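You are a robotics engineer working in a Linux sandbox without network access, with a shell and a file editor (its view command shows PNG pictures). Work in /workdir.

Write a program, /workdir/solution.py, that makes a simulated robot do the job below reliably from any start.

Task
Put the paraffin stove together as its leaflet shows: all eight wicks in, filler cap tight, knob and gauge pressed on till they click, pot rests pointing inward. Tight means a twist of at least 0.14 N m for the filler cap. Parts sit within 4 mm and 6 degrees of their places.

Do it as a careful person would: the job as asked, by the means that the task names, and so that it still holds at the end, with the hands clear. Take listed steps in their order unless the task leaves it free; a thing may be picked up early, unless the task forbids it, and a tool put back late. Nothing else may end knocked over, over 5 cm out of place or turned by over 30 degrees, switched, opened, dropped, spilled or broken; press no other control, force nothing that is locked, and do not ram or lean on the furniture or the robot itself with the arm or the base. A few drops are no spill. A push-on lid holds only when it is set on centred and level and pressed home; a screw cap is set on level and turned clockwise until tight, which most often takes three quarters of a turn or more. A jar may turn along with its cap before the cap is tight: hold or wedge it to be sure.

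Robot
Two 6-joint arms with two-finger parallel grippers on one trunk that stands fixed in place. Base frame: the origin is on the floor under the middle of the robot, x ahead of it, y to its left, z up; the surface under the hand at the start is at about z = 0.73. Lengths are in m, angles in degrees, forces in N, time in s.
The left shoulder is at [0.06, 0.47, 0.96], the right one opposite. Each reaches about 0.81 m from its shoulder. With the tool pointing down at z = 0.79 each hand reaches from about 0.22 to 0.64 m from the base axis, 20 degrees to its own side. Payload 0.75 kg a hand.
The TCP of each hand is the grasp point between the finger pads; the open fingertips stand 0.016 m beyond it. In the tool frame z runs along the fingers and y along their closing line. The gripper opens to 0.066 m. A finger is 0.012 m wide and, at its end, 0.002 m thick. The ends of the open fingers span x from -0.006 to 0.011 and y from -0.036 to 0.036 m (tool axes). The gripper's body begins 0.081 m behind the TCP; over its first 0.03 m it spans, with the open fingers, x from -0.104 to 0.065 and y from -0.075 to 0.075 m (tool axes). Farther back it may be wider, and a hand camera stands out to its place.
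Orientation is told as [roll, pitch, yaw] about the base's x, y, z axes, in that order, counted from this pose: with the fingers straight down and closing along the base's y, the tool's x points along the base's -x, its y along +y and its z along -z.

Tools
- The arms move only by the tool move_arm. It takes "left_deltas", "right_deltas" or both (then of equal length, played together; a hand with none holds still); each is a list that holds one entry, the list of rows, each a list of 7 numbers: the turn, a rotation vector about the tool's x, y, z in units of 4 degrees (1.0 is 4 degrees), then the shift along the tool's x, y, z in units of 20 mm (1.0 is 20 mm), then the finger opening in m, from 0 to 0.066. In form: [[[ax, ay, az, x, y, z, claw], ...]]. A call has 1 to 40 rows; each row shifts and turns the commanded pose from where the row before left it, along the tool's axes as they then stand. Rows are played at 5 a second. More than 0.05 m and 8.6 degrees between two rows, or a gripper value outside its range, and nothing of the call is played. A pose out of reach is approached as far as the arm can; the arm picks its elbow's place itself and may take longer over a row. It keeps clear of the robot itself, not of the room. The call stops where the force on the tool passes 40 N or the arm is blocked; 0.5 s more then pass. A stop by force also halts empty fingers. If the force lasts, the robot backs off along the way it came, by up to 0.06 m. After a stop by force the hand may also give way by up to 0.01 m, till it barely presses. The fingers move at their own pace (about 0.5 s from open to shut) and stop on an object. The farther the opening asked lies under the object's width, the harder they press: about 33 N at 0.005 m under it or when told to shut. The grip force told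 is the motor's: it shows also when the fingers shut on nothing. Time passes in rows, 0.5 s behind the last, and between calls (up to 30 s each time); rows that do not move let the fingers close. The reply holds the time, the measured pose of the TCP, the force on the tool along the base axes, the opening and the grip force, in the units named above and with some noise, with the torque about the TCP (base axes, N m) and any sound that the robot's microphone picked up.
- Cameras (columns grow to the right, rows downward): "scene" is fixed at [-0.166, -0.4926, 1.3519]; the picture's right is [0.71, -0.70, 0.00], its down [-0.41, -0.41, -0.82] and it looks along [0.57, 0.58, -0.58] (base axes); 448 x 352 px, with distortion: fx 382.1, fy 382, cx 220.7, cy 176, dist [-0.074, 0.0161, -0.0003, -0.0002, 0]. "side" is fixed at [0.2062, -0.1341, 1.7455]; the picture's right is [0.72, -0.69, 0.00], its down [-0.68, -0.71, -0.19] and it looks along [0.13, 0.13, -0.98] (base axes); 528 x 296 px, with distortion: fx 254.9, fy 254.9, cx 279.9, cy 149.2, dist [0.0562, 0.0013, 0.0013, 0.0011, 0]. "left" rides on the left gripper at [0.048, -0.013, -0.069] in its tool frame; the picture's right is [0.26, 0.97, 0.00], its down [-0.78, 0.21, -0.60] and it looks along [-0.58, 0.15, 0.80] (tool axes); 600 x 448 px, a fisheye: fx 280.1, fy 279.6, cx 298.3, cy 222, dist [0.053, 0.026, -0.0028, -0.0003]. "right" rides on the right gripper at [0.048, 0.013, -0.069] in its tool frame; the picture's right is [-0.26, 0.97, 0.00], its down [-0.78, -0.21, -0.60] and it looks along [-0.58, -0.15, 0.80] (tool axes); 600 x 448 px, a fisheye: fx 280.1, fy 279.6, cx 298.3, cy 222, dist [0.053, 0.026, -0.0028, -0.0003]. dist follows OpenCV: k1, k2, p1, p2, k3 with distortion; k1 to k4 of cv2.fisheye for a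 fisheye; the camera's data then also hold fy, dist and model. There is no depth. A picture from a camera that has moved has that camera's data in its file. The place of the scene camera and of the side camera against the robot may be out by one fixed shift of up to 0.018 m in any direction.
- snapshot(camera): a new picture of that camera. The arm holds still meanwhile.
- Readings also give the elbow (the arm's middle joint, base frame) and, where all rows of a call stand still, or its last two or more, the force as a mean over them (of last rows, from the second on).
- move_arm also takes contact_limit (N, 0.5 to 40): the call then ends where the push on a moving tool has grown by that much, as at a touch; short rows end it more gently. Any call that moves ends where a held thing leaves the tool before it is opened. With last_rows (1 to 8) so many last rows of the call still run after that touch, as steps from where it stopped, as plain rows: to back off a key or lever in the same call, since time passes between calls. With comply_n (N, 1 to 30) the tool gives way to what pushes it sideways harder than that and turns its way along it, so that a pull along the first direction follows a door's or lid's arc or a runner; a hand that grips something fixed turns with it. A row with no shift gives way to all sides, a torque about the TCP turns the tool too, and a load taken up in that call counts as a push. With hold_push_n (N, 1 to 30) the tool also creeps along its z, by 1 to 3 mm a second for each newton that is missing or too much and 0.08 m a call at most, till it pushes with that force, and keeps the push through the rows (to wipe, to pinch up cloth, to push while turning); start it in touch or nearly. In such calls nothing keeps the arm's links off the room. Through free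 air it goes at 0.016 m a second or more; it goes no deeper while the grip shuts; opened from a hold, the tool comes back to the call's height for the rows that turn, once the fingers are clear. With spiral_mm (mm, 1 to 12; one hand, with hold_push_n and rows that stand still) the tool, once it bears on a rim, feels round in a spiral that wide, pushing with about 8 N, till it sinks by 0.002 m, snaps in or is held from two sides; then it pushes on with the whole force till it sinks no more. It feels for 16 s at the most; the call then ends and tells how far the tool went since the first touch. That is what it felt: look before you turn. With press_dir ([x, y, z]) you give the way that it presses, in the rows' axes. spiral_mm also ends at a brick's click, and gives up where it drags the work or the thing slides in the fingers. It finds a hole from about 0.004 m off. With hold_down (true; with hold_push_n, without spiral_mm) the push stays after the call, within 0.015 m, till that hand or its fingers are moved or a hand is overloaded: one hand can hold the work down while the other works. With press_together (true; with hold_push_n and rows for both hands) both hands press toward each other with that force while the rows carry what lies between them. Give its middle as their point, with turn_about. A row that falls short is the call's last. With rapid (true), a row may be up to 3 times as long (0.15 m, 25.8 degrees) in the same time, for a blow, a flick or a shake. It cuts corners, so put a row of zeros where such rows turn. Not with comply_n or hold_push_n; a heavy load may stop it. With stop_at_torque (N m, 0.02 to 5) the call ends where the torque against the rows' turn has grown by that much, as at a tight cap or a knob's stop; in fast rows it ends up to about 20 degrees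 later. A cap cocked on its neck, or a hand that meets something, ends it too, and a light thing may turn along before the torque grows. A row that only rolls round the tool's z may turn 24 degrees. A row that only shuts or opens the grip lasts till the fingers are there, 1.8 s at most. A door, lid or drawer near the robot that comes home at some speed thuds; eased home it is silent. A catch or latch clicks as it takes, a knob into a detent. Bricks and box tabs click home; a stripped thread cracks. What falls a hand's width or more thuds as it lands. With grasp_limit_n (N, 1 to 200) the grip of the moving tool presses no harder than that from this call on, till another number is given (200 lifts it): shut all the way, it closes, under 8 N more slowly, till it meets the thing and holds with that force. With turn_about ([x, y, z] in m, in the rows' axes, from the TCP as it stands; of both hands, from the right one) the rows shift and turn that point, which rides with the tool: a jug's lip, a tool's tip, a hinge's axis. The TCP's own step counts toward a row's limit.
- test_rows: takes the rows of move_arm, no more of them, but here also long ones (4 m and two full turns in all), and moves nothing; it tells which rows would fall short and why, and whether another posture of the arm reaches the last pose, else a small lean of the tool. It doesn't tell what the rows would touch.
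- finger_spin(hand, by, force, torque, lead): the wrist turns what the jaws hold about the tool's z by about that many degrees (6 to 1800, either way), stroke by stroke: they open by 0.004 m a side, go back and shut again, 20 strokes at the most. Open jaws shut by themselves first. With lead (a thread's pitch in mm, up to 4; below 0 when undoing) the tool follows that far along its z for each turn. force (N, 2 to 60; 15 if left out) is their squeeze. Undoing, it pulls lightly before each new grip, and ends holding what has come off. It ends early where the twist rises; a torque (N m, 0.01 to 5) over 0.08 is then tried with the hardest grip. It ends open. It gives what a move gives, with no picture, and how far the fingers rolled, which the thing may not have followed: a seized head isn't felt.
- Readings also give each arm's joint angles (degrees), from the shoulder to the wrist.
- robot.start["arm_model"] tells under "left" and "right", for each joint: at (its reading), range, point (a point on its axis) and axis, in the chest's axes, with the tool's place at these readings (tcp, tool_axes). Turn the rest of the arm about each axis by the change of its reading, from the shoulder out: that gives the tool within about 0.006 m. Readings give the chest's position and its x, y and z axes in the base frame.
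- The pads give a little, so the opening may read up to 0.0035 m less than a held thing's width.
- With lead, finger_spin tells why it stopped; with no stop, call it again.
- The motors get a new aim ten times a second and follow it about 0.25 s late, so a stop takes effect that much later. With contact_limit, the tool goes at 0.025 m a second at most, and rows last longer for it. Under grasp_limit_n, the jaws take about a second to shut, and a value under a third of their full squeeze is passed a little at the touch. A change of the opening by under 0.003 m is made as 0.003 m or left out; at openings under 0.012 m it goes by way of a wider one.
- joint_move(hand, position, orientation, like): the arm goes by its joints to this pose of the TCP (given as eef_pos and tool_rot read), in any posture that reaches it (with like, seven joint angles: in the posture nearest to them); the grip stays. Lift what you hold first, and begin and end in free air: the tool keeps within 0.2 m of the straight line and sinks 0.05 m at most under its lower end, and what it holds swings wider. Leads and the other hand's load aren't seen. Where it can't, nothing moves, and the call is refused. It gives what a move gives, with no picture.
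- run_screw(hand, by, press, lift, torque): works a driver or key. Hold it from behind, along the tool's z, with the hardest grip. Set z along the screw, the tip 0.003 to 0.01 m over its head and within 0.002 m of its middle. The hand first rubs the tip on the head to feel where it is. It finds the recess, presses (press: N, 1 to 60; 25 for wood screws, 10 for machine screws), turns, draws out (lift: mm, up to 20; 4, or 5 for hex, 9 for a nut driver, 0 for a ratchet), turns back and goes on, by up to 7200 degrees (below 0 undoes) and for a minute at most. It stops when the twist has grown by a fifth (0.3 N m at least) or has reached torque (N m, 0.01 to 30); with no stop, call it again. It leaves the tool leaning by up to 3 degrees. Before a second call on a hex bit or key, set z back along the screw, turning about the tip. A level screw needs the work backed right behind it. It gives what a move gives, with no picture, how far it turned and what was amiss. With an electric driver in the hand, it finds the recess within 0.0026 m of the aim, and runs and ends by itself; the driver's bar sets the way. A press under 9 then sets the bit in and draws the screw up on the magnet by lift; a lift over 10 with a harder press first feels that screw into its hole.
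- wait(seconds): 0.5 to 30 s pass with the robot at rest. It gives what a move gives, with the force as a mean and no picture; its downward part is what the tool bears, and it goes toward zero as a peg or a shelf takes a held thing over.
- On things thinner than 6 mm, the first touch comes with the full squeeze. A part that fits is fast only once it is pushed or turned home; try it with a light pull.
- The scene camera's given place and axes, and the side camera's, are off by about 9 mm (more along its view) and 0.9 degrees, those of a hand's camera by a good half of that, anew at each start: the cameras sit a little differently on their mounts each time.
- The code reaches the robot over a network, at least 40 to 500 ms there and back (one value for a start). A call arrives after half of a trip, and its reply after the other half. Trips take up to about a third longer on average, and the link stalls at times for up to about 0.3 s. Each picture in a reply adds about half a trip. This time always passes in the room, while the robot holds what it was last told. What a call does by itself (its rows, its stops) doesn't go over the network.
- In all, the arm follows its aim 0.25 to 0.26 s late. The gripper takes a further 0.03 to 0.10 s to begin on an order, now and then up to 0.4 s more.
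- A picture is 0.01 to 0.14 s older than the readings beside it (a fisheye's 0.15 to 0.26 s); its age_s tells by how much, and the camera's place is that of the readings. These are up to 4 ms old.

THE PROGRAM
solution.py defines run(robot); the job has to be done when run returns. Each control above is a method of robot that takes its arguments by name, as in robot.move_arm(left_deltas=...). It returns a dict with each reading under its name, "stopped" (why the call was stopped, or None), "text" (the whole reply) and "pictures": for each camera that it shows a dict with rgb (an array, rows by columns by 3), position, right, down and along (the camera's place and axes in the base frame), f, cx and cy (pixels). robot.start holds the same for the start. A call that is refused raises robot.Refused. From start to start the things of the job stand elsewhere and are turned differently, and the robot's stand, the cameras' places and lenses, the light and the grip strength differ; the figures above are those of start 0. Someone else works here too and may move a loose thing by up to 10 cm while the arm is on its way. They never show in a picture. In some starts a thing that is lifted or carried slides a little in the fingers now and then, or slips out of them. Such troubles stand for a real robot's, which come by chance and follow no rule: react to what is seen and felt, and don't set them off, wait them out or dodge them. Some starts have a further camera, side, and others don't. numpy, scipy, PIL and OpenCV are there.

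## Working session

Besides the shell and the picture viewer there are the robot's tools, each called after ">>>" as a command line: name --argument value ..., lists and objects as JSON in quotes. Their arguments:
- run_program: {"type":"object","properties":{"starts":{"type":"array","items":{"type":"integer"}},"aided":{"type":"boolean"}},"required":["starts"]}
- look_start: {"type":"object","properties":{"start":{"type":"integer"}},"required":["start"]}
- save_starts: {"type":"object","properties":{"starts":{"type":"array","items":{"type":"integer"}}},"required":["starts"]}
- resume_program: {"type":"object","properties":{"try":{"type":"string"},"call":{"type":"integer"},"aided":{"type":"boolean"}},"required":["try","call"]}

Start 0 reads:
clock: 0.0
left_eef_pos: [0.3476, 0.0678, 1.0235]
left_tool_rot: [0.8, 0.5, -0.1]
left_wrist_force: [-0.3, -0.2, -0.4]
left_ft_torque: [0.02, 0.01, -0.01]
left_grip_width: 0.0659
left_grip_force: 0.1
left_joint angles: [54.4, 29.5, 0.0, 54.6, 0.0, 96.9, 54.3]
left_elbow: [0.1759, 0.3082, 1.1921]
right_eef_pos: [0.3454, -0.2353, 1.0956]
right_tool_rot: [-0.3, 0.3, 0.0]
right_wrist_force: [0.1, -0.2, 0.1]
right_ft_torque: [0.0, 0.0, 0.01]
right_grip_width: 0.0659
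right_grip_force: 0.2
right_joint angles: [39.5, 2.7, 0.0, 80.0, -0.1, 97.8, 39.4]
right_elbow: [0.117, -0.423, 1.2572]
chest position: [-0.0, -0.0, 0.96]
chest axes: [[1.0, 0.0, 0.0], [0.0, 1.0, 0.0], [0.0, 0.0, 1.0]]
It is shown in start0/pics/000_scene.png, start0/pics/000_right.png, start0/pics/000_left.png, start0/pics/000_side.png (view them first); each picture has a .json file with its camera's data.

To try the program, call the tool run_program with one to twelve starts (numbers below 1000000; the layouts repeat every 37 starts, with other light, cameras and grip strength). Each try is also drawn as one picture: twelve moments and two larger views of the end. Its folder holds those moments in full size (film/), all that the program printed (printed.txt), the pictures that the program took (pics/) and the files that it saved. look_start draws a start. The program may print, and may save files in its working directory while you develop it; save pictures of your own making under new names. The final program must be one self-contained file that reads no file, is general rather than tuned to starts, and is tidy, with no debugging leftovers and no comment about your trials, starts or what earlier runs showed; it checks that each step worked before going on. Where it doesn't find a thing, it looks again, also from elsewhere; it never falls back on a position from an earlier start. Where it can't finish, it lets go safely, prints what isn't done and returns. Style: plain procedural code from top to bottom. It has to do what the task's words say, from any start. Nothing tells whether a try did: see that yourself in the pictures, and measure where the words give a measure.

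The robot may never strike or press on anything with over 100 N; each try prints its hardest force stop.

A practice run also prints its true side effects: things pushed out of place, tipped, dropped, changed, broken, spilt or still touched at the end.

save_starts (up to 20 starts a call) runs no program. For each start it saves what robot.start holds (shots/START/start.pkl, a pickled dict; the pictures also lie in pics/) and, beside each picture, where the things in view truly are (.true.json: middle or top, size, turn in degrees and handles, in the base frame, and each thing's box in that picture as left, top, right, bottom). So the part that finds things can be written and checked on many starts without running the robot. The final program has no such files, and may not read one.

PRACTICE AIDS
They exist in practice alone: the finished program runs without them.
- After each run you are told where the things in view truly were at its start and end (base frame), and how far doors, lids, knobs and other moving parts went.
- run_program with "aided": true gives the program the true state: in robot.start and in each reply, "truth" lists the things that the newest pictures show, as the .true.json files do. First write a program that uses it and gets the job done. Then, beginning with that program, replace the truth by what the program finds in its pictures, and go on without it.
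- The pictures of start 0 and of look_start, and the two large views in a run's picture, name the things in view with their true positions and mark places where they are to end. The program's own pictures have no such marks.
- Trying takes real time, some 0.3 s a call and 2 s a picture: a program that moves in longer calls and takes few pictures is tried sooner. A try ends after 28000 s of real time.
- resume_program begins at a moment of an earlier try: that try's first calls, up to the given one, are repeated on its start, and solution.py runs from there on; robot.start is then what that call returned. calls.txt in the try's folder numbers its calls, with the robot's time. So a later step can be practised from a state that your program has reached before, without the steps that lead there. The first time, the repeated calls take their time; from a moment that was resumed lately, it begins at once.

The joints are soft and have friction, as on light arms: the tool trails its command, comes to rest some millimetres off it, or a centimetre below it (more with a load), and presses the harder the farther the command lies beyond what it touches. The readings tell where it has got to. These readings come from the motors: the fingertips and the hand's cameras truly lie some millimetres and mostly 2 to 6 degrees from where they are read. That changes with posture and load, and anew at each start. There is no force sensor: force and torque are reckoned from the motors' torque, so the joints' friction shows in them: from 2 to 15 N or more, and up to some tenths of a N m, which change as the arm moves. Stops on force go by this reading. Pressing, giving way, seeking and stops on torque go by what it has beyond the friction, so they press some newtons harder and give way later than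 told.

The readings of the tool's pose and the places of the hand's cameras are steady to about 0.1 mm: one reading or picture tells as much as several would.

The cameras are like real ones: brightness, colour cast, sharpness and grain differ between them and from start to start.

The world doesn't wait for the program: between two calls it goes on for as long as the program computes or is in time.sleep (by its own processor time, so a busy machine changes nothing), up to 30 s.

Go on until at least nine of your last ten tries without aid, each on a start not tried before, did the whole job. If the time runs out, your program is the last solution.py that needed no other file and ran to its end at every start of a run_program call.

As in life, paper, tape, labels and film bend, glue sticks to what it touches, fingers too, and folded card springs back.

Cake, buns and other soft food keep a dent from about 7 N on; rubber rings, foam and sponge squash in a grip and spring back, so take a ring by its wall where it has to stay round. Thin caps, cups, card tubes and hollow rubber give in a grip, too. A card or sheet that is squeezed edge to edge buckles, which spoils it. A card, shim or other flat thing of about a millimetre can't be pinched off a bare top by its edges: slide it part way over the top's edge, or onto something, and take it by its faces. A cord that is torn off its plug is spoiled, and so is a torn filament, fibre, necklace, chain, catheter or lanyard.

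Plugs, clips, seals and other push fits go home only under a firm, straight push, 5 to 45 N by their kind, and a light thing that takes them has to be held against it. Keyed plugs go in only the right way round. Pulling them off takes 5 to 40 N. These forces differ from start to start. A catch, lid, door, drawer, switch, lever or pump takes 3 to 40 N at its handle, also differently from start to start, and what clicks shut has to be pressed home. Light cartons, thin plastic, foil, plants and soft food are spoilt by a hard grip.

```bash
cd /workdir; ls -laR . | head -50; cat start0/pics/*.json; nproc; free -g; python3 -c "import cv2, scipy, numpy; print(cv2.__version__, scipy.__version__, numpy.__version__)"; pip list 2>/dev/null
```

```text
.:
total 16
drwxr-xr-x  4 agent agent 4096 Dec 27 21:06 .
drwxr-xr-x 22 root  root  4096 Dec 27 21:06 ..
drwxr-xr-x  2 agent agent 4096 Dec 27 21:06 pics
drwxr-xr-x  3 agent agent 4096 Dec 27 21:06 start0

./pics:
total 8
drwxr-xr-x 2 agent agent 4096 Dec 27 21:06 .
drwxr-xr-x 4 agent agent 4096 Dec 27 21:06 ..

./start0:
total 12
drwxr-xr-x 3 agent agent 4096 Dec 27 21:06 .
drwxr-xr-x 4 agent agent 4096 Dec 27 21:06 ..
drwxr-xr-x 2 agent agent 4096 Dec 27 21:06 pics

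./start0/pics:
total 1356
drwxr-xr-x 2 agent agent   4096 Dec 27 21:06 .
drwxr-xr-x 3 agent agent   4096 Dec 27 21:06 ..
-rw-r--r-- 1 agent agent    272 Jan  1  1970 000_left.json
-rw-r--r-- 1 agent agent 382614 Jan  1  1970 000_left.png
-rw-r--r-- 1 agent agent    275 Jan  1  1970 000_right.json
-rw-r--r-- 1 agent agent 445190 Jan  1  1970 000_right.png
-rw-r--r-- 1 agent agent    277 Jan  1  1970 000_scene.json
-rw-r--r-- 1 agent agent 260703 Jan  1  1970 000_scene.png
-rw-r--r-- 1 agent agent    276 Jan  1  1970 000_side.json
-rw-r--r-- 1 agent agent 266267 Jan  1  1970 000_side.png
{"position": [0.3001, 0.054, 1.0927], "right": [-0.2541, 0.9671, 0.0152], "down": [0.7816, 0.1959, 0.5923], "along": [0.5699, 0.1623, -0.8055], "f": 280.1, "cx": 298.3, "cy": 222.0, "fy": 279.6, "dist": [0.053, 0.026, -0.0028, -0.0003], "model": "fisheye", "age_s": 0.181}{"position": [0.2985, -0.2223, 1.1651], "right": [0.256, 0.9667, -0.0071], "down": [0.7784, -0.2018, 0.5944], "along": [0.5732, -0.1576, -0.8042], "f": 280.1, "cx": 298.3, "cy": 222.0, "fy": 279.6, "dist": [0.053, 0.026, -0.0028, -0.0003], "model": "fisheye", "age_s": 0.167}{"position": [-0.166, -0.4926, 1.3519], "right": [0.7132, -0.7009, 0.0], "down": [-0.4051, -0.4122, -0.8161], "along": [0.572, 0.5821, -0.5779], "f": 382.1, "cx": 220.7, "cy": 176.0, "fy": 382.0, "dist": [-0.074, 0.0161, -0.0003, -0.0002, 0], "model": "radial", "age_s": 0.031}{"position": [0.2062, -0.1341, 1.7455], "right": [0.7193, -0.6947, 0.0], "down": [-0.6824, -0.7066, -0.1873], "along": [0.1301, 0.1347, -0.9823], "f": 254.9, "cx": 279.9, "cy": 149.2, "fy": 254.9, "dist": [0.0562, 0.0013, 0.0013, 0.0011, 0], "model": "radial", "age_s": 0.035}2
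               total        used        free      shared  buff/cache   available
Mem:               3           0           3           0           0           3
Swap:              0           0           0
4.12.0 1.16.1 2.3.5
```

View /workdir/start0/pics/000_scene.png

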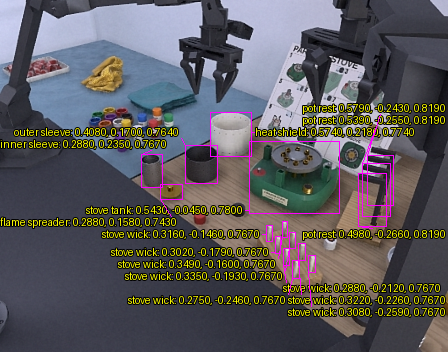

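View /workdir/start0/pics/000_right.png

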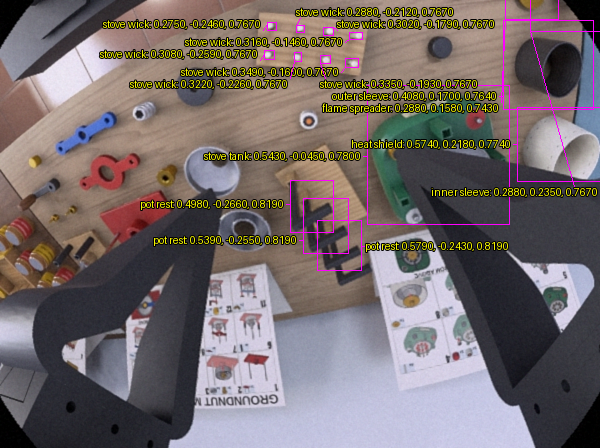

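View /workdir/start0/pics/000_left.png

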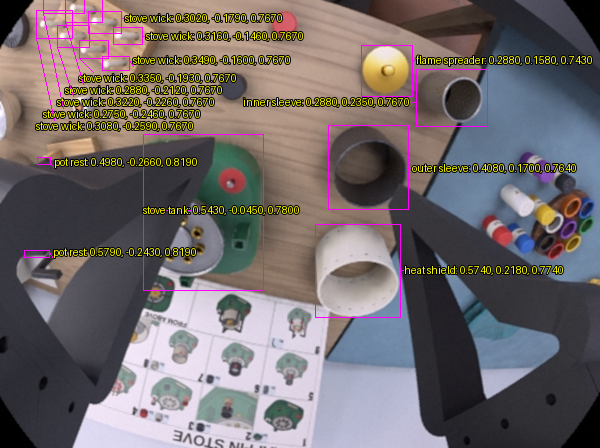

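View /workdir/start0/pics/000_side.png

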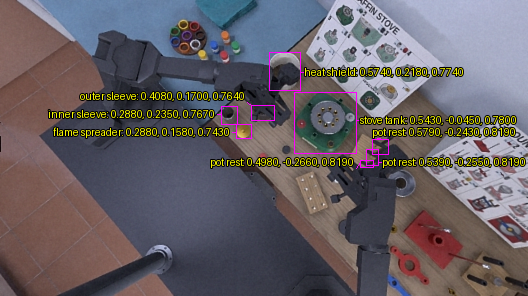

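>>> save_starts --starts '[0,1,2,3,4,5,6,7,8,9,10,11,12,13,14,15,16,17,18,19]'

```text
shots/0: start.pkl, pics/000_scene.true.json, pics/000_right.true.json, pics/000_left.true.json, pics/000_side.true.json
shots/1: start.pkl, pics/000_scene.true.json, pics/000_right.true.json, pics/000_left.true.json, pics/000_side.true.json
shots/2: start.pkl, pics/000_scene.true.json, pics/000_right.true.json, pics/000_left.true.json, pics/000_side.true.json
shots/3: start.pkl, pics/000_scene.true.json, pics/000_right.true.json, pics/000_left.true.json, pics/000_side.true.json
shots/4: start.pkl, pics/000_scene.true.json, pics/000_right.true.json, pics/000_left.true.json, pics/000_side.true.json
shots/5: start.pkl, pics/000_scene.true.json, pics/000_right.true.json, pics/000_left.true.json, pics/000_side.true.json
shots/6: start.pkl, pics/000_scene.true.json, pics/000_right.true.json, pics/000_left.true.json, pics/000_side.true.json
shots/7: start.pkl, pics/000_scene.true.json, pics/000_right.true.json, pics/000_left.true.json, pics/000_side.true.json
shots/8: start.pkl, pics/000_scene.true.json, pics/000_right.true.json, pics/000_left.true.json, pics/000_side.true.json
shots/9: start.pkl, pics/000_scene.true.json, pics/000_right.true.json, pics/000_left.true.json, pics/000_side.true.json
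shots/10: start.pkl, pics/000_scene.true.json, pics/000_right.true.json, pics/000_left.true.json, pics/000_side.true.json
shots/11: start.pkl, pics/000_scene.true.json, pics/000_right.true.json, pics/000_left.true.json, pics/000_side.true.json
shots/12: start.pkl, pics/000_scene.true.json, pics/000_right.true.json, pics/000_left.true.json, pics/000_side.true.json
shots/13: start.pkl, pics/000_scene.true.json, pics/000_right.true.json, pics/000_left.true.json, pics/000_side.true.json
shots/14: start.pkl, pics/000_scene.true.json, pics/000_right.true.json, pics/000_left.true.json, pics/000_side.true.json
shots/15: start.pkl, pics/000_scene.true.json, pics/000_right.true.json, pics/000_left.true.json, pics/000_side.true.json
shots/16: start.pkl, pics/000_scene.true.json, pics/000_right.true.json, pics/000_left.true.json, pics/000_side.true.json
shots/17: start.pkl, pics/000_scene.true.json, pics/000_right.true.json, pics/000_left.true.json, pics/000_side.true.json
shots/18: start.pkl, pics/000_scene.true.json, pics/000_right.true.json, pics/000_left.true.json, pics/000_side.true.json
shots/19: start.pkl, pics/000_scene.true.json, pics/000_right.true.json, pics/000_left.true.json, pics/000_side.true.json
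```

>>> look_start --start 1

```text
clock: 0.0
left_eef_pos: [0.3489, 0.06, 1.0122]
left_tool_rot: [0.6, 0.4, -0.1]
left_wrist_force: [0.2, 0.6, -0.5]
left_ft_torque: [0.03, 0.02, 0.03]
left_grip_width: 0.0659
left_grip_force: 0.1
left_joint angles: [54.8, 30.9, 0.0, 54.3, 0.0, 95.5, 54.6]
left_elbow: [0.1781, 0.3021, 1.187]
right_eef_pos: [0.3121, -0.1672, 1.0557]
right_tool_rot: [-0.4, 0.4, 0.1]
right_wrist_force: [-0.3, -0.3, 0.3]
right_ft_torque: [0.0, 0.01, 0.01]
right_grip_width: 0.0659
right_grip_force: 0.0
right_joint angles: [50.2, 7.2, 0.0, 81.9, 0.1, 91.6, 50.0]
right_elbow: [0.1219, -0.396, 1.25]
chest position: [-0.0001, -0.0, 0.9599]
chest axes: [[1.0, 0.0, 0.0], [0.0, 1.0, 0.0], [0.0, 0.0, 1.0]]
pictures: runs/002_start1/pics/000_scene.png, runs/002_start1/pics/000_right.png, runs/002_start1/pics/000_left.png, runs/002_start1/pics/000_side.png
```

```bash
cd /workdir; ls shots/0 shots/0/pics; for c in scene right left side; do echo $c; cat shots/0/pics/000_$c.true.json; echo; done; python3 -c "
import pickle
s=pickle.load(open('shots/0/start.pkl','rb'))
for k,v in s.items():
    if k=='pictures':
        for c,p in v.items(): print(c,{a:(b if a!='rgb' else b.shape) for a,b in p.items()})
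    else: print(k,repr(v))
"
```

```text
shots/0:
pics
start.pkl

shots/0/pics:
000_left.json
000_left.png
000_left.true.json
000_right.json
000_right.png
000_right.true.json
000_scene.json
000_scene.png
000_scene.true.json
000_side.json
000_side.png
000_side.true.json
scene
{"time_s": 0.0, "things": [{"name": "stove tank", "centre": [0.543, -0.045, 0.78], "size": [0.204, 0.204, 0.1], "yaw": -81.0, "tilt": 0, "foot_top_z": [0.73, 0.83], "box": [249, 141, 339, 213]}, {"name": "stove wick", "centre": [0.316, -0.146, 0.767], "size": [0.008, 0.008, 0.062], "yaw": -22.0, "tilt": 0, "foot_top_z": [0.736, 0.798], "box": [266, 225, 272, 241]}, {"name": "stove wick", "centre": [0.349, -0.16, 0.767], "size": [0.008, 0.008, 0.062], "yaw": -22.0, "tilt": 0, "foot_top_z": [0.736, 0.798], "box": [282, 221, 287, 237]}, {"name": "stove wick", "centre": [0.302, -0.179, 0.767], "size": [0.008, 0.008, 0.062], "yaw": -22.0, "tilt": 0, "foot_top_z": [0.736, 0.798], "box": [275, 236, 280, 253]}, {"name": "stove wick", "centre": [0.335, -0.193, 0.767], "size": [0.008, 0.008, 0.062], "yaw": -22.0, "tilt": 0, "foot_top_z": [0.736, 0.798], "box": [289, 232, 295, 248]}, {"name": "stove wick", "centre": [0.288, -0.212, 0.767], "size": [0.008, 0.008, 0.062], "yaw": -22.0, "tilt": 0, "foot_top_z": [0.736, 0.798], "box": [283, 248, 289, 265]}, {"name": "stove wick", "centre": [0.322, -0.226, 0.767], "size": [0.008, 0.008, 0.062], "yaw": -22.0, "tilt": 0, "foot_top_z": [0.736, 0.798], "box": [298, 243, 305, 260]}, {"name": "stove wick", "centre": [0.275, -0.246, 0.767], "size": [0.008, 0.008, 0.062], "yaw": -22.0, "tilt": 0, "foot_top_z": [0.736, 0.798], "box": [292, 260, 299, 278]}, {"name": "stove wick", "centre": [0.308, -0.259, 0.767], "size": [0.008, 0.008, 0.062], "yaw": -22.0, "tilt": 0, "foot_top_z":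 [0.736, 0.798], "box": [308, 255, 315, 272]}, {"name": "inner sleeve", "centre": [0.288, 0.235, 0.767], "size": [0.051, 0.051, 0.074], "yaw": -102.0, "tilt": 0, "foot_top_z": [0.73, 0.804], "box": [141, 154, 162, 187]}, {"name": "outer sleeve", "centre": [0.408, 0.17, 0.764], "size": [0.089, 0.089, 0.068], "yaw": 109.0, "tilt": 0, "foot_top_z": [0.73, 0.798], "box": [185, 145, 217, 183]}, {"name": "heat shield", "centre": [0.574, 0.218, 0.774], "size": [0.121, 0.121, 0.088], "yaw": -134.0, "tilt": 0, "foot_top_z": [0.73, 0.818], "box": [210, 112, 251, 156]}, {"name": "flame spreader", "centre": [0.288, 0.158, 0.743], "size": [0.058, 0.058, 0.026], "yaw": -2.0, "tilt": 0, "foot_top_z": [0.73, 0.756], "box": [160, 184, 182, 199]}, {"name": "pot rest", "centre": [0.498, -0.266, 0.819], "size": [0.055, 0.01, 0.148], "yaw": -75.0, "tilt": 3, "foot_top_z": [0.744, 0.894], "box": [358, 173, 386, 226]}, {"name": "pot rest", "centre": [0.539, -0.255, 0.819], "size": [0.055, 0.01, 0.148], "yaw": -75.0, "tilt": 3, "foot_top_z": [0.744, 0.894], "box": [362, 163, 390, 216]}, {"name": "pot rest", "centre": [0.579, -0.243, 0.819], "size": [0.055, 0.01, 0.148], "yaw": -75.0, "tilt": 3, "foot_top_z": [0.744, 0.894], "box": [367, 155, 393, 205]}]}
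right
{"time_s": 0.0, "things": [{"name": "stove tank", "centre": [0.543, -0.045, 0.78], "size": [0.204, 0.204, 0.1], "yaw": -81.0, "tilt": 0, "foot_top_z": [0.73, 0.83], "box": [367, 85, 509, 224]}, {"name": "stove wick", "centre": [0.316, -0.146, 0.767], "size": [0.008, 0.008, 0.062], "yaw": -22.0, "tilt": 0, "foot_top_z": [0.736, 0.798], "box": [349, 32, 362, 39]}, {"name": "stove wick", "centre": [0.349, -0.16, 0.767], "size": [0.008, 0.008, 0.062], "yaw": -22.0, "tilt": 0, "foot_top_z": [0.736, 0.798], "box": [345, 58, 358, 67]}, {"name": "stove wick", "centre": [0.302, -0.179, 0.767], "size": [0.008, 0.008, 0.062], "yaw": -22.0, "tilt": 0, "foot_top_z": [0.736, 0.798], "box": [323, 27, 333, 35]}, {"name": "stove wick", "centre": [0.335, -0.193, 0.767], "size": [0.008, 0.008, 0.062], "yaw": -22.0, "tilt": 0, "foot_top_z": [0.736, 0.798], "box": [320, 55, 330, 63]}, {"name": "stove wick", "centre": [0.288, -0.212, 0.767], "size": [0.008, 0.008, 0.062], "yaw": -22.0, "tilt": 0, "foot_top_z": [0.736, 0.798], "box": [296, 25, 304, 32]}, {"name": "stove wick", "centre": [0.322, -0.226, 0.767], "size": [0.008, 0.008, 0.062], "yaw": -22.0, "tilt": 0, "foot_top_z": [0.736, 0.798], "box": [294, 52, 301, 61]}, {"name": "stove wick", "centre": [0.275, -0.246, 0.767], "size": [0.008, 0.008, 0.062], "yaw": -22.0, "tilt": 0, "foot_top_z": [0.736, 0.798], "box": [267, 22, 276, 30]}, {"name": "stove wick", "centre": [0.308, -0.259, 0.767], "size": [0.008, 0.008, 0.062], "yaw": -22.0, "tilt": 0, "foot_top_z": [0.736, 0.798], "box": [264, 50, 274, 59]}, {"name": "inner sleeve", "centre": [0.288, 0.235, 0.767], "size": [0.051, 0.051, 0.074], "yaw": -102.0, "tilt": 0, "foot_top_z": [0.73, 0.804], "box": [530, -58, 618, 31]}, {"name": "outer sleeve", "centre": [0.408, 0.17, 0.764], "size":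 [0.089, 0.089, 0.068], "yaw": 109.0, "tilt": 0, "foot_top_z": [0.73, 0.798], "box": [503, 20, 593, 109]}, {"name": "heat shield", "centre": [0.574, 0.218, 0.774], "size": [0.121, 0.121, 0.088], "yaw": -134.0, "tilt": 0, "foot_top_z": [0.73, 0.818], "box": [517, 107, 603, 181]}, {"name": "flame spreader", "centre": [0.288, 0.158, 0.743], "size": [0.058, 0.058, 0.026], "yaw": -2.0, "tilt": 0, "foot_top_z": [0.73, 0.756], "box": [505, -39, 558, 19]}, {"name": "pot rest", "centre": [0.498, -0.266, 0.819], "size": [0.055, 0.01, 0.148], "yaw": -75.0, "tilt": 3, "foot_top_z": [0.744, 0.894], "box": [290, 180, 333, 232]}, {"name": "pot rest", "centre": [0.539, -0.255, 0.819], "size": [0.055, 0.01, 0.148], "yaw": -75.0, "tilt": 3, "foot_top_z": [0.744, 0.894], "box": [303, 198, 348, 253]}, {"name": "pot rest", "centre": [0.579, -0.243, 0.819], "size": [0.055, 0.01, 0.148], "yaw": -75.0, "tilt": 3, "foot_top_z": [0.744, 0.894], "box": [317, 220, 361, 270]}]}
left
{"time_s": 0.0, "things": [{"name": "stove tank", "centre": [0.543, -0.045, 0.78], "size": [0.204, 0.204, 0.1], "yaw": -81.0, "tilt": 0, "foot_top_z": [0.73, 0.83], "box": [143, 134, 263, 290]}, {"name": "stove wick", "centre": [0.316, -0.146, 0.767], "size": [0.008, 0.008, 0.062], "yaw": -22.0, "tilt": 0, "foot_top_z": [0.736, 0.798], "box": [113, 27, 142, 44]}, {"name": "stove wick", "centre": [0.349, -0.16, 0.767], "size": [0.008, 0.008, 0.062], "yaw": -22.0, "tilt": 0, "foot_top_z": [0.736, 0.798], "box": [102, 56, 129, 70]}, {"name": "stove wick", "centre": [0.302, -0.179, 0.767], "size": [0.008, 0.008, 0.062], "yaw": -22.0, "tilt": 0, "foot_top_z": [0.736, 0.798], "box": [88, 11, 121, 33]}, {"name": "stove wick", "centre": [0.335, -0.193, 0.767], "size": [0.008, 0.008, 0.062], "yaw": -22.0, "tilt": 0, "foot_top_z":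 [0.736, 0.798], "box": [79, 40, 108, 58]}, {"name": "stove wick", "centre": [0.288, -0.212, 0.767], "size": [0.008, 0.008, 0.062], "yaw": -22.0, "tilt": 0, "foot_top_z": [0.736, 0.798], "box": [65, -5, 102, 22]}, {"name": "stove wick", "centre": [0.322, -0.226, 0.767], "size": [0.008, 0.008, 0.062], "yaw": -22.0, "tilt": 0, "foot_top_z": [0.736, 0.798], "box": [57, 25, 89, 47]}, {"name": "stove wick", "centre": [0.275, -0.246, 0.767], "size": [0.008, 0.008, 0.062], "yaw": -22.0, "tilt": 0, "foot_top_z": [0.736, 0.798], "box": [43, -20, 84, 13]}, {"name": "stove wick", "centre": [0.308, -0.259, 0.767], "size": [0.008, 0.008, 0.062], "yaw": -22.0, "tilt": 0, "foot_top_z": [0.736, 0.798], "box": [36, 10, 72, 38]}, {"name": "inner sleeve", "centre": [0.288, 0.235, 0.767], "size": [0.051, 0.051, 0.074], "yaw": -102.0, "tilt": 0, "foot_top_z": [0.73, 0.804], "box": [416, 69, 487, 126]}, {"name": "outer sleeve", "centre": [0.408, 0.17, 0.764], "size": [0.089, 0.089, 0.068], "yaw": 109.0, "tilt": 0, "foot_top_z": [0.73, 0.798], "box": [328, 125, 408, 209]}, {"name": "heat shield", "centre": [0.574, 0.218, 0.774], "size": [0.121, 0.121, 0.088], "yaw": -134.0, "tilt": 0, "foot_top_z": [0.73, 0.818], "box": [315, 224, 400, 317]}, {"name": "flame spreader", "centre": [0.288, 0.158, 0.743], "size": [0.058, 0.058, 0.026], "yaw": -2.0, "tilt": 0, "foot_top_z": [0.73, 0.756], "box": [361, 45, 412, 96]}, {"name": "pot rest", "centre": [0.498, -0.266, 0.819], "size": [0.055, 0.01, 0.148], "yaw": -75.0, "tilt": 3, "foot_top_z": [0.744, 0.894], "box": [37, 157, 50, 164]}, {"name": "pot rest", "centre": [0.539, -0.255, 0.819], "size": [0.055, 0.01, 0.148], "yaw": -75.0, "tilt": 3, "foot_top_z": [0.744, 0.894]}, {"name": "pot rest", "centre": [0.579, -0.243, 0.819], "size": [0.055, 0.01, 0.148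], "yaw": -75.0, "tilt": 3, "foot_top_z": [0.744, 0.894], "box": [24, 250, 49, 257]}]}
side
{"time_s": 0.0, "things": [{"name": "stove tank", "centre": [0.543, -0.045, 0.78], "size": [0.204, 0.204, 0.1], "yaw": -81.0, "tilt": 0, "foot_top_z": [0.73, 0.83], "box": [294, 92, 356, 153]}, {"name": "stove wick", "centre": [0.316, -0.146, 0.767], "size": [0.008, 0.008, 0.062], "yaw": -22.0, "tilt": 0, "foot_top_z": [0.736, 0.798]}, {"name": "stove wick", "centre": [0.349, -0.16, 0.767], "size": [0.008, 0.008, 0.062], "yaw": -22.0, "tilt": 0, "foot_top_z": [0.736, 0.798]}, {"name": "stove wick", "centre": [0.302, -0.179, 0.767], "size": [0.008, 0.008, 0.062], "yaw": -22.0, "tilt": 0, "foot_top_z": [0.736, 0.798]}, {"name": "stove wick", "centre": [0.335, -0.193, 0.767], "size": [0.008, 0.008, 0.062], "yaw": -22.0, "tilt": 0, "foot_top_z": [0.736, 0.798]}, {"name": "stove wick", "centre": [0.288, -0.212, 0.767], "size": [0.008, 0.008, 0.062], "yaw": -22.0, "tilt": 0, "foot_top_z": [0.736, 0.798]}, {"name": "stove wick", "centre": [0.322, -0.226, 0.767], "size": [0.008, 0.008, 0.062], "yaw": -22.0, "tilt": 0, "foot_top_z": [0.736, 0.798]}, {"name": "stove wick", "centre": [0.275, -0.246, 0.767], "size": [0.008, 0.008, 0.062], "yaw": -22.0, "tilt": 0, "foot_top_z": [0.736, 0.798]}, {"name": "stove wick", "centre": [0.308, -0.259, 0.767], "size": [0.008, 0.008, 0.062], "yaw": -22.0, "tilt": 0, "foot_top_z": [0.736, 0.798]}, {"name": "inner sleeve", "centre": [0.288, 0.235, 0.767], "size": [0.051, 0.051, 0.074], "yaw": -102.0, "tilt": 0, "foot_top_z": [0.73, 0.804], "box": [221, 106, 237, 124]}, {"name": "outer sleeve", "centre": [0.408, 0.17, 0.764], "size": [0.089, 0.089, 0.068], "yaw": 109.0, "tilt": 0, "foot_top_z": [0.73, 0.798], "box": [251, 105, 274, 120]}, {"name": "heat shield",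 "centre": [0.574, 0.218, 0.774], "size": [0.121, 0.121, 0.088], "yaw": -134.0, "tilt": 0, "foot_top_z": [0.73, 0.818], "box": [269, 52, 300, 90]}, {"name": "flame spreader", "centre": [0.288, 0.158, 0.743], "size": [0.058, 0.058, 0.026], "yaw": -2.0, "tilt": 0, "foot_top_z": [0.73, 0.756], "box": [236, 124, 251, 138]}, {"name": "pot rest", "centre": [0.498, -0.266, 0.819], "size": [0.055, 0.01, 0.148], "yaw": -75.0, "tilt": 3, "foot_top_z": [0.744, 0.894], "box": [360, 160, 373, 167]}, {"name": "pot rest", "centre": [0.539, -0.255, 0.819], "size": [0.055, 0.01, 0.148], "yaw": -75.0, "tilt": 3, "foot_top_z": [0.744, 0.894], "box": [366, 149, 378, 165]}, {"name": "pot rest", "centre": [0.579, -0.243, 0.819], "size": [0.055, 0.01, 0.148], "yaw": -75.0, "tilt": 3, "foot_top_z": [0.744, 0.894], "box": [372, 139, 388, 154]}]}
stopped None
text 'clock: 0.0\nleft_eef_pos: [0.3476, 0.0678, 1.0235]\nleft_tool_rot: [0.8, 0.5, -0.1]\nleft_wrist_force: [-0.3, -0.2, -0.4]\nleft_ft_torque: [0.02, 0.01, -0.01]\nleft_grip_width: 0.0659\nleft_grip_force: 0.1\nleft_joint angles: [54.4, 29.5, 0.0, 54.6, 0.0, 96.9, 54.3]\nleft_elbow: [0.1759, 0.3082, 1.1921]\nright_eef_pos: [0.3454, -0.2353, 1.0956]\nright_tool_rot: [-0.3, 0.3, 0.0]\nright_wrist_force: [0.1, -0.2, 0.1]\nright_ft_torque: [0.0, 0.0, 0.01]\nright_grip_width: 0.0659\nright_grip_force: 0.2\nright_joint angles: [39.5, 2.7, 0.0, 80.0, -0.1, 97.8, 39.4]\nright_elbow: [0.117, -0.423, 1.2572]\nchest position: [-0.0, -0.0, 0.96]\nchest axes: [[1.0, 0.0, 0.0], [0.0, 1.0, 0.0], [0.0, 0.0, 1.0]]'
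clock 0.0
left_eef_pos [0.3476, 0.0678, 1.0235]
left_tool_rot [0.8, 0.5, -0.1]
left_wrist_force [-0.3, -0.2, -0.4]
left_ft_torque [0.02, 0.01, -0.01]
left_grip_width 0.0659
left_grip_force 0.1
left_joint angles [54.4, 29.5, 0.0, 54.6, 0.0, 96.9, 54.3]
left_elbow [0.1759, 0.3082, 1.1921]
right_eef_pos [0.3454, -0.2353, 1.0956]
right_tool_rot [-0.3, 0.3, 0.0]
right_wrist_force [0.1, -0.2, 0.1]
right_ft_torque [0.0, 0.0, 0.01]
right_grip_width 0.0659
right_grip_force 0.2
right_joint angles [39.5, 2.7, 0.0, 80.0, -0.1, 97.8, 39.4]
right_elbow [0.117, -0.423, 1.2572]
chest position [-0.0, -0.0, 0.96]
chest axes [[1.0, 0.0, 0.0], [0.0, 1.0, 0.0], [0.0, 0.0, 1.0]]
scene {'position': array([-0.166 , -0.4926,  1.3519]), 'right': array([ 0.7132, -0.7009,  0.    ]), 'down': array([-0.4051, -0.4122, -0.8161]), 'along': array([ 0.572 ,  0.5821, -0.5779]), 'f': 382.1, 'cx': 220.7, 'cy': 176.0, 'fy': 382.0, 'dist': array([-0.074 ,  0.0161, -0.0003, -0.0002,  0.    ]), 'model': 'radial', 'age_s': 0.031, 'rgb': (352, 448, 3)}
right {'position': array([ 0.2985, -0.2223,  1.1651]), 'right': array([ 0.256 ,  0.9667, -0.0071]), 'down': array([ 0.7784, -0.2018,  0.5944]), 'along': array([ 0.5732, -0.1576, -0.8042]), 'f': 280.1, 'cx': 298.3, 'cy': 222.0, 'fy': 279.6, 'dist': array([ 0.053 ,  0.026 , -0.0028, -0.0003]), 'model': 'fisheye', 'age_s': 0.167, 'rgb': (448, 600, 3)}
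left {'position': array([0.3001, 0.054 , 1.0927]), 'right': array([-0.2541,  0.9671,  0.0152]), 'down': array([0.7816, 0.1959, 0.5923]), 'along': array([ 0.5699,  0.1623, -0.8055]), 'f': 280.1, 'cx': 298.3, 'cy': 222.0, 'fy': 279.6, 'dist': array([ 0.053 ,  0.026 , -0.0028, -0.0003]), 'model': 'fisheye', 'age_s': 0.181, 'rgb': (448, 600, 3)}
side {'position': array([ 0.2062, -0.1341,  1.7455]), 'right': array([ 0.7193, -0.6947,  0.    ]), 'down': array([-0.6824, -0.7066, -0.1873]), 'along': array([ 0.1301,  0.1347, -0.9823]), 'f': 254.9, 'cx': 279.9, 'cy': 149.2, 'fy': 254.9, 'dist': array([0.0562, 0.0013, 0.0013, 0.0011, 0.    ]), 'model': 'radial', 'age_s': 0.035, 'rgb': (296, 528, 3)}
arm_model {'left': {'at': [54.44, 29.47, 0.0, 54.55, 0.0, 96.94, 54.27], 'range': [[-175.0, 175.0], [-104.0, 70.0], [0.0, 0.0], [2.0, 178.0], [-175.0, 175.0], [-105.0, 126.0], [-175.0, 175.0]], 'point': [[0.06, 0.47, -0.048], [0.06, 0.47, 0.0], [0.06, 0.47, 0.0], [0.176, 0.3078, 0.2319], [0.2917, 0.1459, 0.2527], [0.3495, 0.065, 0.2631], [0.3485, 0.0665, 0.1584]], 'axis': [[0.0, 0.0, -1.0], [0.8135, 0.5816, 0.0], [0.0, 0.0, 0.0], [0.8135, 0.5816, 0.0], [-0.5784, 0.8091, -0.1041], [0.8135, 0.5816, 0.0001], [0.0097, -0.0137, 0.9999]], 'slides': [False, False, False, False, False, False, False], 'tcp': [0.3476, 0.0678, 0.0634], 'tool_axes': [[-1.0, 0.0021, 0.0089], [0.0022, 0.9999, 0.0137], [-0.0089, 0.0137, -0.9999]]}, 'right': {'at': [39.45, 2.68, 0.0, 79.96, -0.05, 97.79, 39.42], 'range': [[-175.0, 175.0], [-104.0, 70.0], [0.0, 0.0], [2.0, 178.0], [-175.0, 175.0], [-105.0, 126.0], [-175.0, 175.0]], 'point': [[0.06, -0.47, -0.0481], [0.06, -0.47, 0.0], [0.06, -0.47, 0.0], [0.1168, -0.4233, 0.2969], [0.2699, -0.2972, 0.3225], [0.3465, -0.2342, 0.3353], [0.346, -0.2348, 0.2306]], 'axis': [[0.0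, 0.0, 1.0], [-0.6354, 0.7722, 0.0], [0.0, 0.0, 0.0], [-0.6354, 0.7722, 0.0], [0.7658, 0.6302, 0.1281], [-0.6353, 0.7722, -0.0009], [-0.0053, -0.0055, -1.0]], 'slides': [False, False, False, False, False, False, False], 'tcp': [0.3455, -0.2353, 0.1356], 'tool_axes': [[-1.0, 0.0004, 0.0045], [0.0004, 1.0, -0.0055], [-0.0045, -0.0055, -1.0]]}}
```

>>> save_starts --starts '[20,21,22,23,24,25,26,27,28,29,30,31,32,33,34,35,36]'

```text
shots/20: start.pkl, pics/000_scene.true.json, pics/000_right.true.json, pics/000_left.true.json, pics/000_side.true.json
shots/21: start.pkl, pics/000_scene.true.json, pics/000_right.true.json, pics/000_left.true.json, pics/000_side.true.json
shots/22: start.pkl, pics/000_scene.true.json, pics/000_right.true.json, pics/000_left.true.json, pics/000_side.true.json
shots/23: start.pkl, pics/000_scene.true.json, pics/000_right.true.json, pics/000_left.true.json, pics/000_side.true.json
shots/24: start.pkl, pics/000_scene.true.json, pics/000_right.true.json, pics/000_left.true.json, pics/000_side.true.json
shots/25: start.pkl, pics/000_scene.true.json, pics/000_right.true.json, pics/000_left.true.json, pics/000_side.true.json
shots/26: start.pkl, pics/000_scene.true.json, pics/000_right.true.json, pics/000_left.true.json, pics/000_side.true.json
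shots/27: start.pkl, pics/000_scene.true.json, pics/000_right.true.json, pics/000_left.true.json, pics/000_side.true.json
shots/28: start.pkl, pics/000_scene.true.json, pics/000_right.true.json, pics/000_left.true.json, pics/000_side.true.json
shots/29: start.pkl, pics/000_scene.true.json, pics/000_right.true.json, pics/000_left.true.json, pics/000_side.true.json
shots/30: start.pkl, pics/000_scene.true.json, pics/000_right.true.json, pics/000_left.true.json, pics/000_side.true.json
shots/31: start.pkl, pics/000_scene.true.json, pics/000_right.true.json, pics/000_left.true.json, pics/000_side.true.json
shots/32: start.pkl, pics/000_scene.true.json, pics/000_right.true.json, pics/000_left.true.json, pics/000_side.true.json
shots/33: start.pkl, pics/000_scene.true.json, pics/000_right.true.json, pics/000_left.true.json, pics/000_side.true.json
shots/34: start.pkl, pics/000_scene.true.json, pics/000_right.true.json, pics/000_left.true.json, pics/000_side.true.json
shots/35: start.pkl, pics/000_scene.true.json, pics/000_right.true.json, pics/000_left.true.json, pics/000_side.true.json
shots/36: start.pkl, pics/000_scene.true.json, pics/000_right.true.json, pics/000_left.true.json, pics/000_side.true.json
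```

```bash
cd /workdir; mkdir -p dev v; cat > dev/mont.py <<'EOF'
import sys, cv2, numpy as np
def mont(files, out, cols=3, scale=1.0, labels=None):
    ims=[]
    for i,f in enumerate(files):
        im=cv2.imread(f) if isinstance(f,str) else f
        im=cv2.resize(im,None,fx=scale,fy=scale,interpolation=cv2.INTER_CUBIC if scale>1 else cv2.INTER_AREA)
        lab = labels[i] if labels else (f[-28:] if isinstance(f,str) else str(i))
        cv2.putText(im,lab,(3,14),cv2.FONT_HERSHEY_SIMPLEX,0.45,(0,255,255),1,cv2.LINE_AA)
        ims.append(im)
    h=max(i.shape[0] for i in ims); w=max(i.shape[1] for i in ims)
    rows=(len(ims)+cols-1)//cols
    M=np.zeros((rows*h,cols*w,3),np.uint8)
    for i,im in enumerate(ims):
        M[(i//cols)*h:(i//cols)*h+im.shape[0],(i%cols)*w:(i%cols)*w+im.shape[1]]=im
    cv2.imwrite(out,M)
if __name__=='__main__':
    mont(sys.argv[4:],sys.argv[1],int(sys.argv[2]),float(sys.argv[3]))
EOF
python3 dev/mont.py v/a.png 3 1.2 shots/{0,1,2,3,4,5,6,7,8}/pics/000_scene.png
python3 dev/mont.py v/b.png 1 3 shots/0/pics/000_scene.png
python3 - <<'EOF'
import json
for s in range(37):
    th={}
    for c in ['scene','right','left','side']:
        try: d=json.load(open(f'shots/{s}/pics/000_{c}.true.json'))
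        except: continue
        for t in d['things']:
            th[(t['name'],tuple(t['centre']))]=t
    out=[]
    names={}
    for (n,c),t in th.items(): names.setdefault(n,[]).append(t)
    for n,l in names.items():
        import numpy as np
        c=np.mean([t['centre'] for t in l],0)
        out.append(f"{n.split()[0][:5] if n.split()[0]!='stove' else n.split()[1]}x{len(l)} {c[0]:.2f},{c[1]:.2f} y{l[0]['yaw']:.0f}")
    print(s,'z',names['stove tank'][0]['foot_top_z'],' | '.join(out))
EOF
```

```text
0 z [0.73, 0.83] tankx1 0.54,-0.04 y-81 | wickx8 0.31,-0.20 y-22 | innerx1 0.29,0.23 y-102 | outerx1 0.41,0.17 y109 | heatx1 0.57,0.22 y-134 | flamex1 0.29,0.16 y-2 | potx3 0.54,-0.25 y-75
1 z [0.73, 0.83] tankx1 0.59,0.03 y-75 | wickx8 0.40,-0.20 y18 | innerx1 0.31,0.23 y97 | outerx1 0.40,0.25 y-97 | heatx1 0.69,0.24 y1 | flamex1 0.41,0.07 y-131 | potx3 0.55,-0.17 y-85
2 z [0.73, 0.83] tankx1 0.56,0.06 y91 | wickx8 0.37,-0.16 y-1 | innerx1 0.39,0.29 y-1 | outerx1 0.49,0.26 y5 | heatx1 0.64,0.24 y5 | flamex1 0.39,0.19 y132 | potx3 0.56,-0.23 y-88
3 z [0.73, 0.83] tankx1 0.52,0.02 y91 | wickx8 0.32,-0.13 y19 | innerx1 0.28,0.23 y89 | outerx1 0.43,0.26 y0 | heatx1 0.59,0.23 y-117 | flamex1 0.31,0.12 y160 | potx3 0.50,-0.21 y-70
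4 z [0.73, 0.83] tankx1 0.49,-0.02 y-84 | wickx8 0.34,-0.26 y35 | innerx1 0.28,0.03 y-106 | outerx1 0.45,0.23 y79 | heatx1 0.59,0.18 y81 | flamex1 0.29,0.12 y-177 | potx3 0.50,-0.21 y-101
5 z [0.73, 0.83] tankx1 0.56,0.06 y93 | wickx8 0.35,-0.12 y-14 | innerx1 0.38,0.02 y-31 | outerx1 0.37,0.24 y104 | heatx1 0.60,0.30 y75 | flamex1 0.27,0.25 y-82 | potx3 0.51,-0.15 y-113
6 z [0.73, 0.83] tankx1 0.51,0.14 y-90 | wickx8 0.37,-0.09 y-1 | innerx1 0.29,0.35 y173 | outerx1 0.39,0.31 y2 | heatx1 0.57,0.33 y-108 | flamex1 0.33,0.15 y104 | potx3 0.49,-0.05 y-86
7 z [0.73, 0.83] tankx1 0.53,0.00 y-93 | wickx8 0.35,-0.18 y17 | innerx1 0.42,0.16 y3 | outerx1 0.42,0.26 y-15 | heatx1 0.57,0.20 y-78 | flamex1 0.29,0.20 y-3 | potx3 0.55,-0.21 y-90
8 z [0.73, 0.83] tankx1 0.53,0.03 y-100 | wickx8 0.34,-0.15 y5 | innerx1 0.30,0.28 y-7 | outerx1 0.46,0.23 y81 | heatx1 0.60,0.23 y0 | flamex1 0.35,0.21 y-1 | potx3 0.53,-0.21 y-73
9 z [0.73, 0.83] tankx1 0.58,-0.10 y-91 | wickx8 0.42,-0.20 y1 | innerx1 0.37,0.17 y-5 | outerx1 0.48,0.12 y69 | heatx1 0.63,0.12 y21 | flamex1 0.37,0.02 y-103 | potx3 0.56,-0.28 y-98
10 z [0.73, 0.83] tankx1 0.58,0.05 y-98 | wickx8 0.41,-0.20 y-18 | innerx1 0.33,0.28 y136 | outerx1 0.45,0.24 y-50 | heatx1 0.64,0.28 y-167 | flamex1 0.33,0.18 y-7 | potx3 0.57,-0.21 y-85
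11 z [0.73, 0.83] tankx1 0.57,0.05 y-91 | wickx8 0.40,-0.11 y3 | innerx1 0.32,0.31 y40 | outerx1 0.43,0.24 y3 | heatx1 0.61,0.27 y-20 | flamex1 0.32,0.17 y3 | potx3 0.52,-0.13 y-94
12 z [0.73, 0.83] tankx1 0.51,0.12 y178 | wickx8 0.37,-0.10 y-17 | innerx1 0.29,0.37 y-86 | outerx1 0.42,0.31 y109 | heatx1 0.58,0.33 y53 | flamex1 0.31,0.20 y11 | potx3 0.53,-0.08 y-99
13 z [0.73, 0.83] tankx1 0.51,0.04 y180 | wickx8 0.34,-0.19 y18 | innerx1 0.33,0.28 y14 | outerx1 0.43,0.26 y0 | heatx1 0.57,0.25 y117 | flamex1 0.33,0.20 y-81 | potx3 0.53,-0.16 y-99
14 z [0.73, 0.83] tankx1 0.53,0.12 y-100 | wickx8 0.35,-0.07 y3 | innerx1 0.31,0.35 y98 | outerx1 0.44,0.33 y83 | heatx1 0.58,0.33 y11 | flamex1 0.32,0.16 y-76 | potx3 0.50,-0.09 y-96
15 z [0.73, 0.83] tankx1 0.60,0.09 y-90 | wickx8 0.45,-0.16 y-8 | innerx1 0.40,0.30 y17 | outerx1 0.49,0.30 y90 | heatx1 0.74,0.38 y-53 | flamex1 0.41,0.10 y-73 | potx3 0.58,-0.09 y-84
16 z [0.73, 0.83] tankx1 0.54,0.00 y-83 | wickx8 0.31,-0.14 y-2 | innerx1 0.31,0.04 y0 | outerx1 0.42,0.33 y126 | heatx1 0.63,0.33 y97 | flamex1 0.34,0.18 y9 | potx3 0.51,-0.21 y-80
17 z [0.73, 0.83] tankx1 0.46,0.08 y87 | wickx8 0.40,-0.16 y-16 | innerx1 0.26,0.33 y-1 | outerx1 0.41,0.38 y-133 | heatx1 0.61,0.30 y169 | flamex1 0.31,0.24 y-13 | potx3 0.55,-0.12 y-75
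18 z [0.73, 0.83] tankx1 0.59,0.06 y93 | wickx8 0.41,-0.11 y-11 | innerx1 0.33,0.13 y20 | outerx1 0.50,0.25 y-7 | heatx1 0.66,0.27 y27 | flamex1 0.37,0.26 y-8 | potx3 0.62,-0.16 y-81
19 z [0.73, 0.83] tankx1 0.56,0.21 y80 | wickx8 0.33,-0.00 y21 | innerx1 0.32,0.12 y4 | outerx1 0.40,0.41 y85 | heatx1 0.58,0.42 y-88 | flamex1 0.28,0.40 y-164 | potx3 0.49,-0.02 y-76
20 z [0.73, 0.83] tankx1 0.54,0.05 y89 | wickx8 0.39,-0.15 y5 | innerx1 0.29,0.29 y168 | outerx1 0.41,0.24 y-65 | heatx1 0.55,0.26 y-2 | flamex1 0.28,0.20 y-76 | potx3 0.55,-0.17 y-97
21 z [0.73, 0.83] tankx1 0.51,0.07 y-92 | wickx8 0.35,-0.12 y0 | innerx1 0.29,0.33 y-18 | outerx1 0.39,0.29 y-1 | heatx1 0.61,0.31 y101 | flamex1 0.31,0.15 y-10 | potx3 0.47,-0.15 y-87
22 z [0.73, 0.83] tankx1 0.57,0.16 y0 | wickx8 0.41,-0.11 y-9 | innerx1 0.29,0.37 y-50 | outerx1 0.43,0.38 y-82 | heatx1 0.56,0.35 y-6 | flamex1 0.33,0.12 y-110 | potx3 0.55,-0.08 y-104
23 z [0.73, 0.83] tankx1 0.56,0.00 y175 | wickx8 0.36,-0.15 y0 | innerx1 0.30,0.29 y104 | outerx1 0.43,0.21 y119 | heatx1 0.59,0.21 y-175 | flamex1 0.31,0.17 y-9 | potx3 0.50,-0.21 y-72
24 z [0.73, 0.83] tankx1 0.51,0.02 y-88 | wickx8 0.40,-0.19 y-5 | innerx1 0.30,0.28 y121 | outerx1 0.43,0.29 y26 | heatx1 0.57,0.30 y-92 | flamex1 0.35,0.13 y11 | potx3 0.53,-0.18 y-88
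25 z [0.73, 0.83] tankx1 0.54,0.01 y-93 | wickx8 0.31,-0.18 y17 | innerx1 0.38,0.08 y-12 | outerx1 0.41,0.27 y141 | heatx1 0.59,0.28 y130 | flamex1 0.26,0.07 y-5 | potx3 0.58,-0.21 y-90
26 z [0.73, 0.83] tankx1 0.56,0.04 y-92 | wickx8 0.37,-0.09 y-26 | innerx1 0.34,0.20 y104 | outerx1 0.45,0.26 y178 | heatx1 0.62,0.25 y104 | flamex1 0.36,0.07 y1 | potx3 0.61,-0.15 y-103
27 z [0.73, 0.83] tankx1 0.58,0.04 y73 | wickx8 0.39,-0.17 y3 | innerx1 0.41,0.05 y178 | outerx1 0.43,0.24 y-5 | heatx1 0.62,0.25 y0 | flamex1 0.31,0.09 y-83 | potx3 0.54,-0.19 y-112
28 z [0.73, 0.83] tankx1 0.47,-0.07 y-90 | wickx8 0.34,-0.30 y9 | innerx1 0.30,0.18 y163 | outerx1 0.44,0.12 y-98 | heatx1 0.60,0.17 y49 | flamex1 0.30,0.09 y1 | potx3 0.53,-0.29 y-82
29 z [0.73, 0.83] tankx1 0.54,0.15 y-97 | wickx8 0.37,-0.11 y-7 | innerx1 0.29,0.37 y-10 | outerx1 0.44,0.34 y-18 | heatx1 0.61,0.35 y3 | flamex1 0.34,0.27 y-178 | potx3 0.54,-0.10 y-83
30 z [0.73, 0.83] tankx1 0.58,0.06 y-78 | wickx8 0.39,-0.14 y2 | innerx1 0.38,0.33 y0 | outerx1 0.47,0.28 y-83 | heatx1 0.65,0.30 y-34 | flamex1 0.37,0.21 y-87 | potx3 0.58,-0.14 y-94
31 z [0.73, 0.83] tankx1 0.54,0.10 y-91 | wickx8 0.43,-0.15 y-7 | innerx1 0.32,0.32 y49 | outerx1 0.43,0.29 y-3 | heatx1 0.59,0.29 y-70 | flamex1 0.32,0.19 y98 | potx3 0.56,-0.11 y-88
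32 z [0.73, 0.83] tankx1 0.56,0.01 y-6 | wickx8 0.35,-0.18 y3 | innerx1 0.30,0.26 y97 | outerx1 0.40,0.23 y80 | heatx1 0.57,0.21 y-1 | flamex1 0.40,0.08 y12 | potx3 0.48,-0.19 y-103
33 z [0.73, 0.83] tankx1 0.62,0.19 y96 | wickx8 0.42,-0.05 y-8 | innerx1 0.32,0.41 y152 | outerx1 0.44,0.40 y39 | heatx1 0.64,0.39 y-5 | flamex1 0.43,0.20 y-47 | potx3 0.55,-0.06 y-91
34 z [0.73, 0.83] tankx1 0.55,0.12 y-72 | wickx8 0.35,-0.07 y0 | innerx1 0.34,0.27 y98 | outerx1 0.49,0.32 y-61 | heatx1 0.68,0.42 y130 | flamex1 0.35,0.15 y-27 | potx3 0.52,-0.11 y-96
35 z [0.73, 0.83] tankx1 0.53,-0.02 y-104 | wickx8 0.31,-0.22 y15 | innerx1 0.35,0.24 y156 | outerx1 0.45,0.18 y85 | heatx1 0.61,0.20 y-32 | flamex1 0.29,-0.08 y163 | potx3 0.49,-0.24 y-76
36 z [0.73, 0.83] tankx1 0.52,0.10 y-77 | wickx8 0.38,-0.15 y2 | innerx1 0.29,0.35 y-64 | outerx1 0.42,0.32 y7 | heatx1 0.56,0.36 y76 | flamex1 0.31,0.22 y117 | potx3 0.53,-0.12 y-72
```

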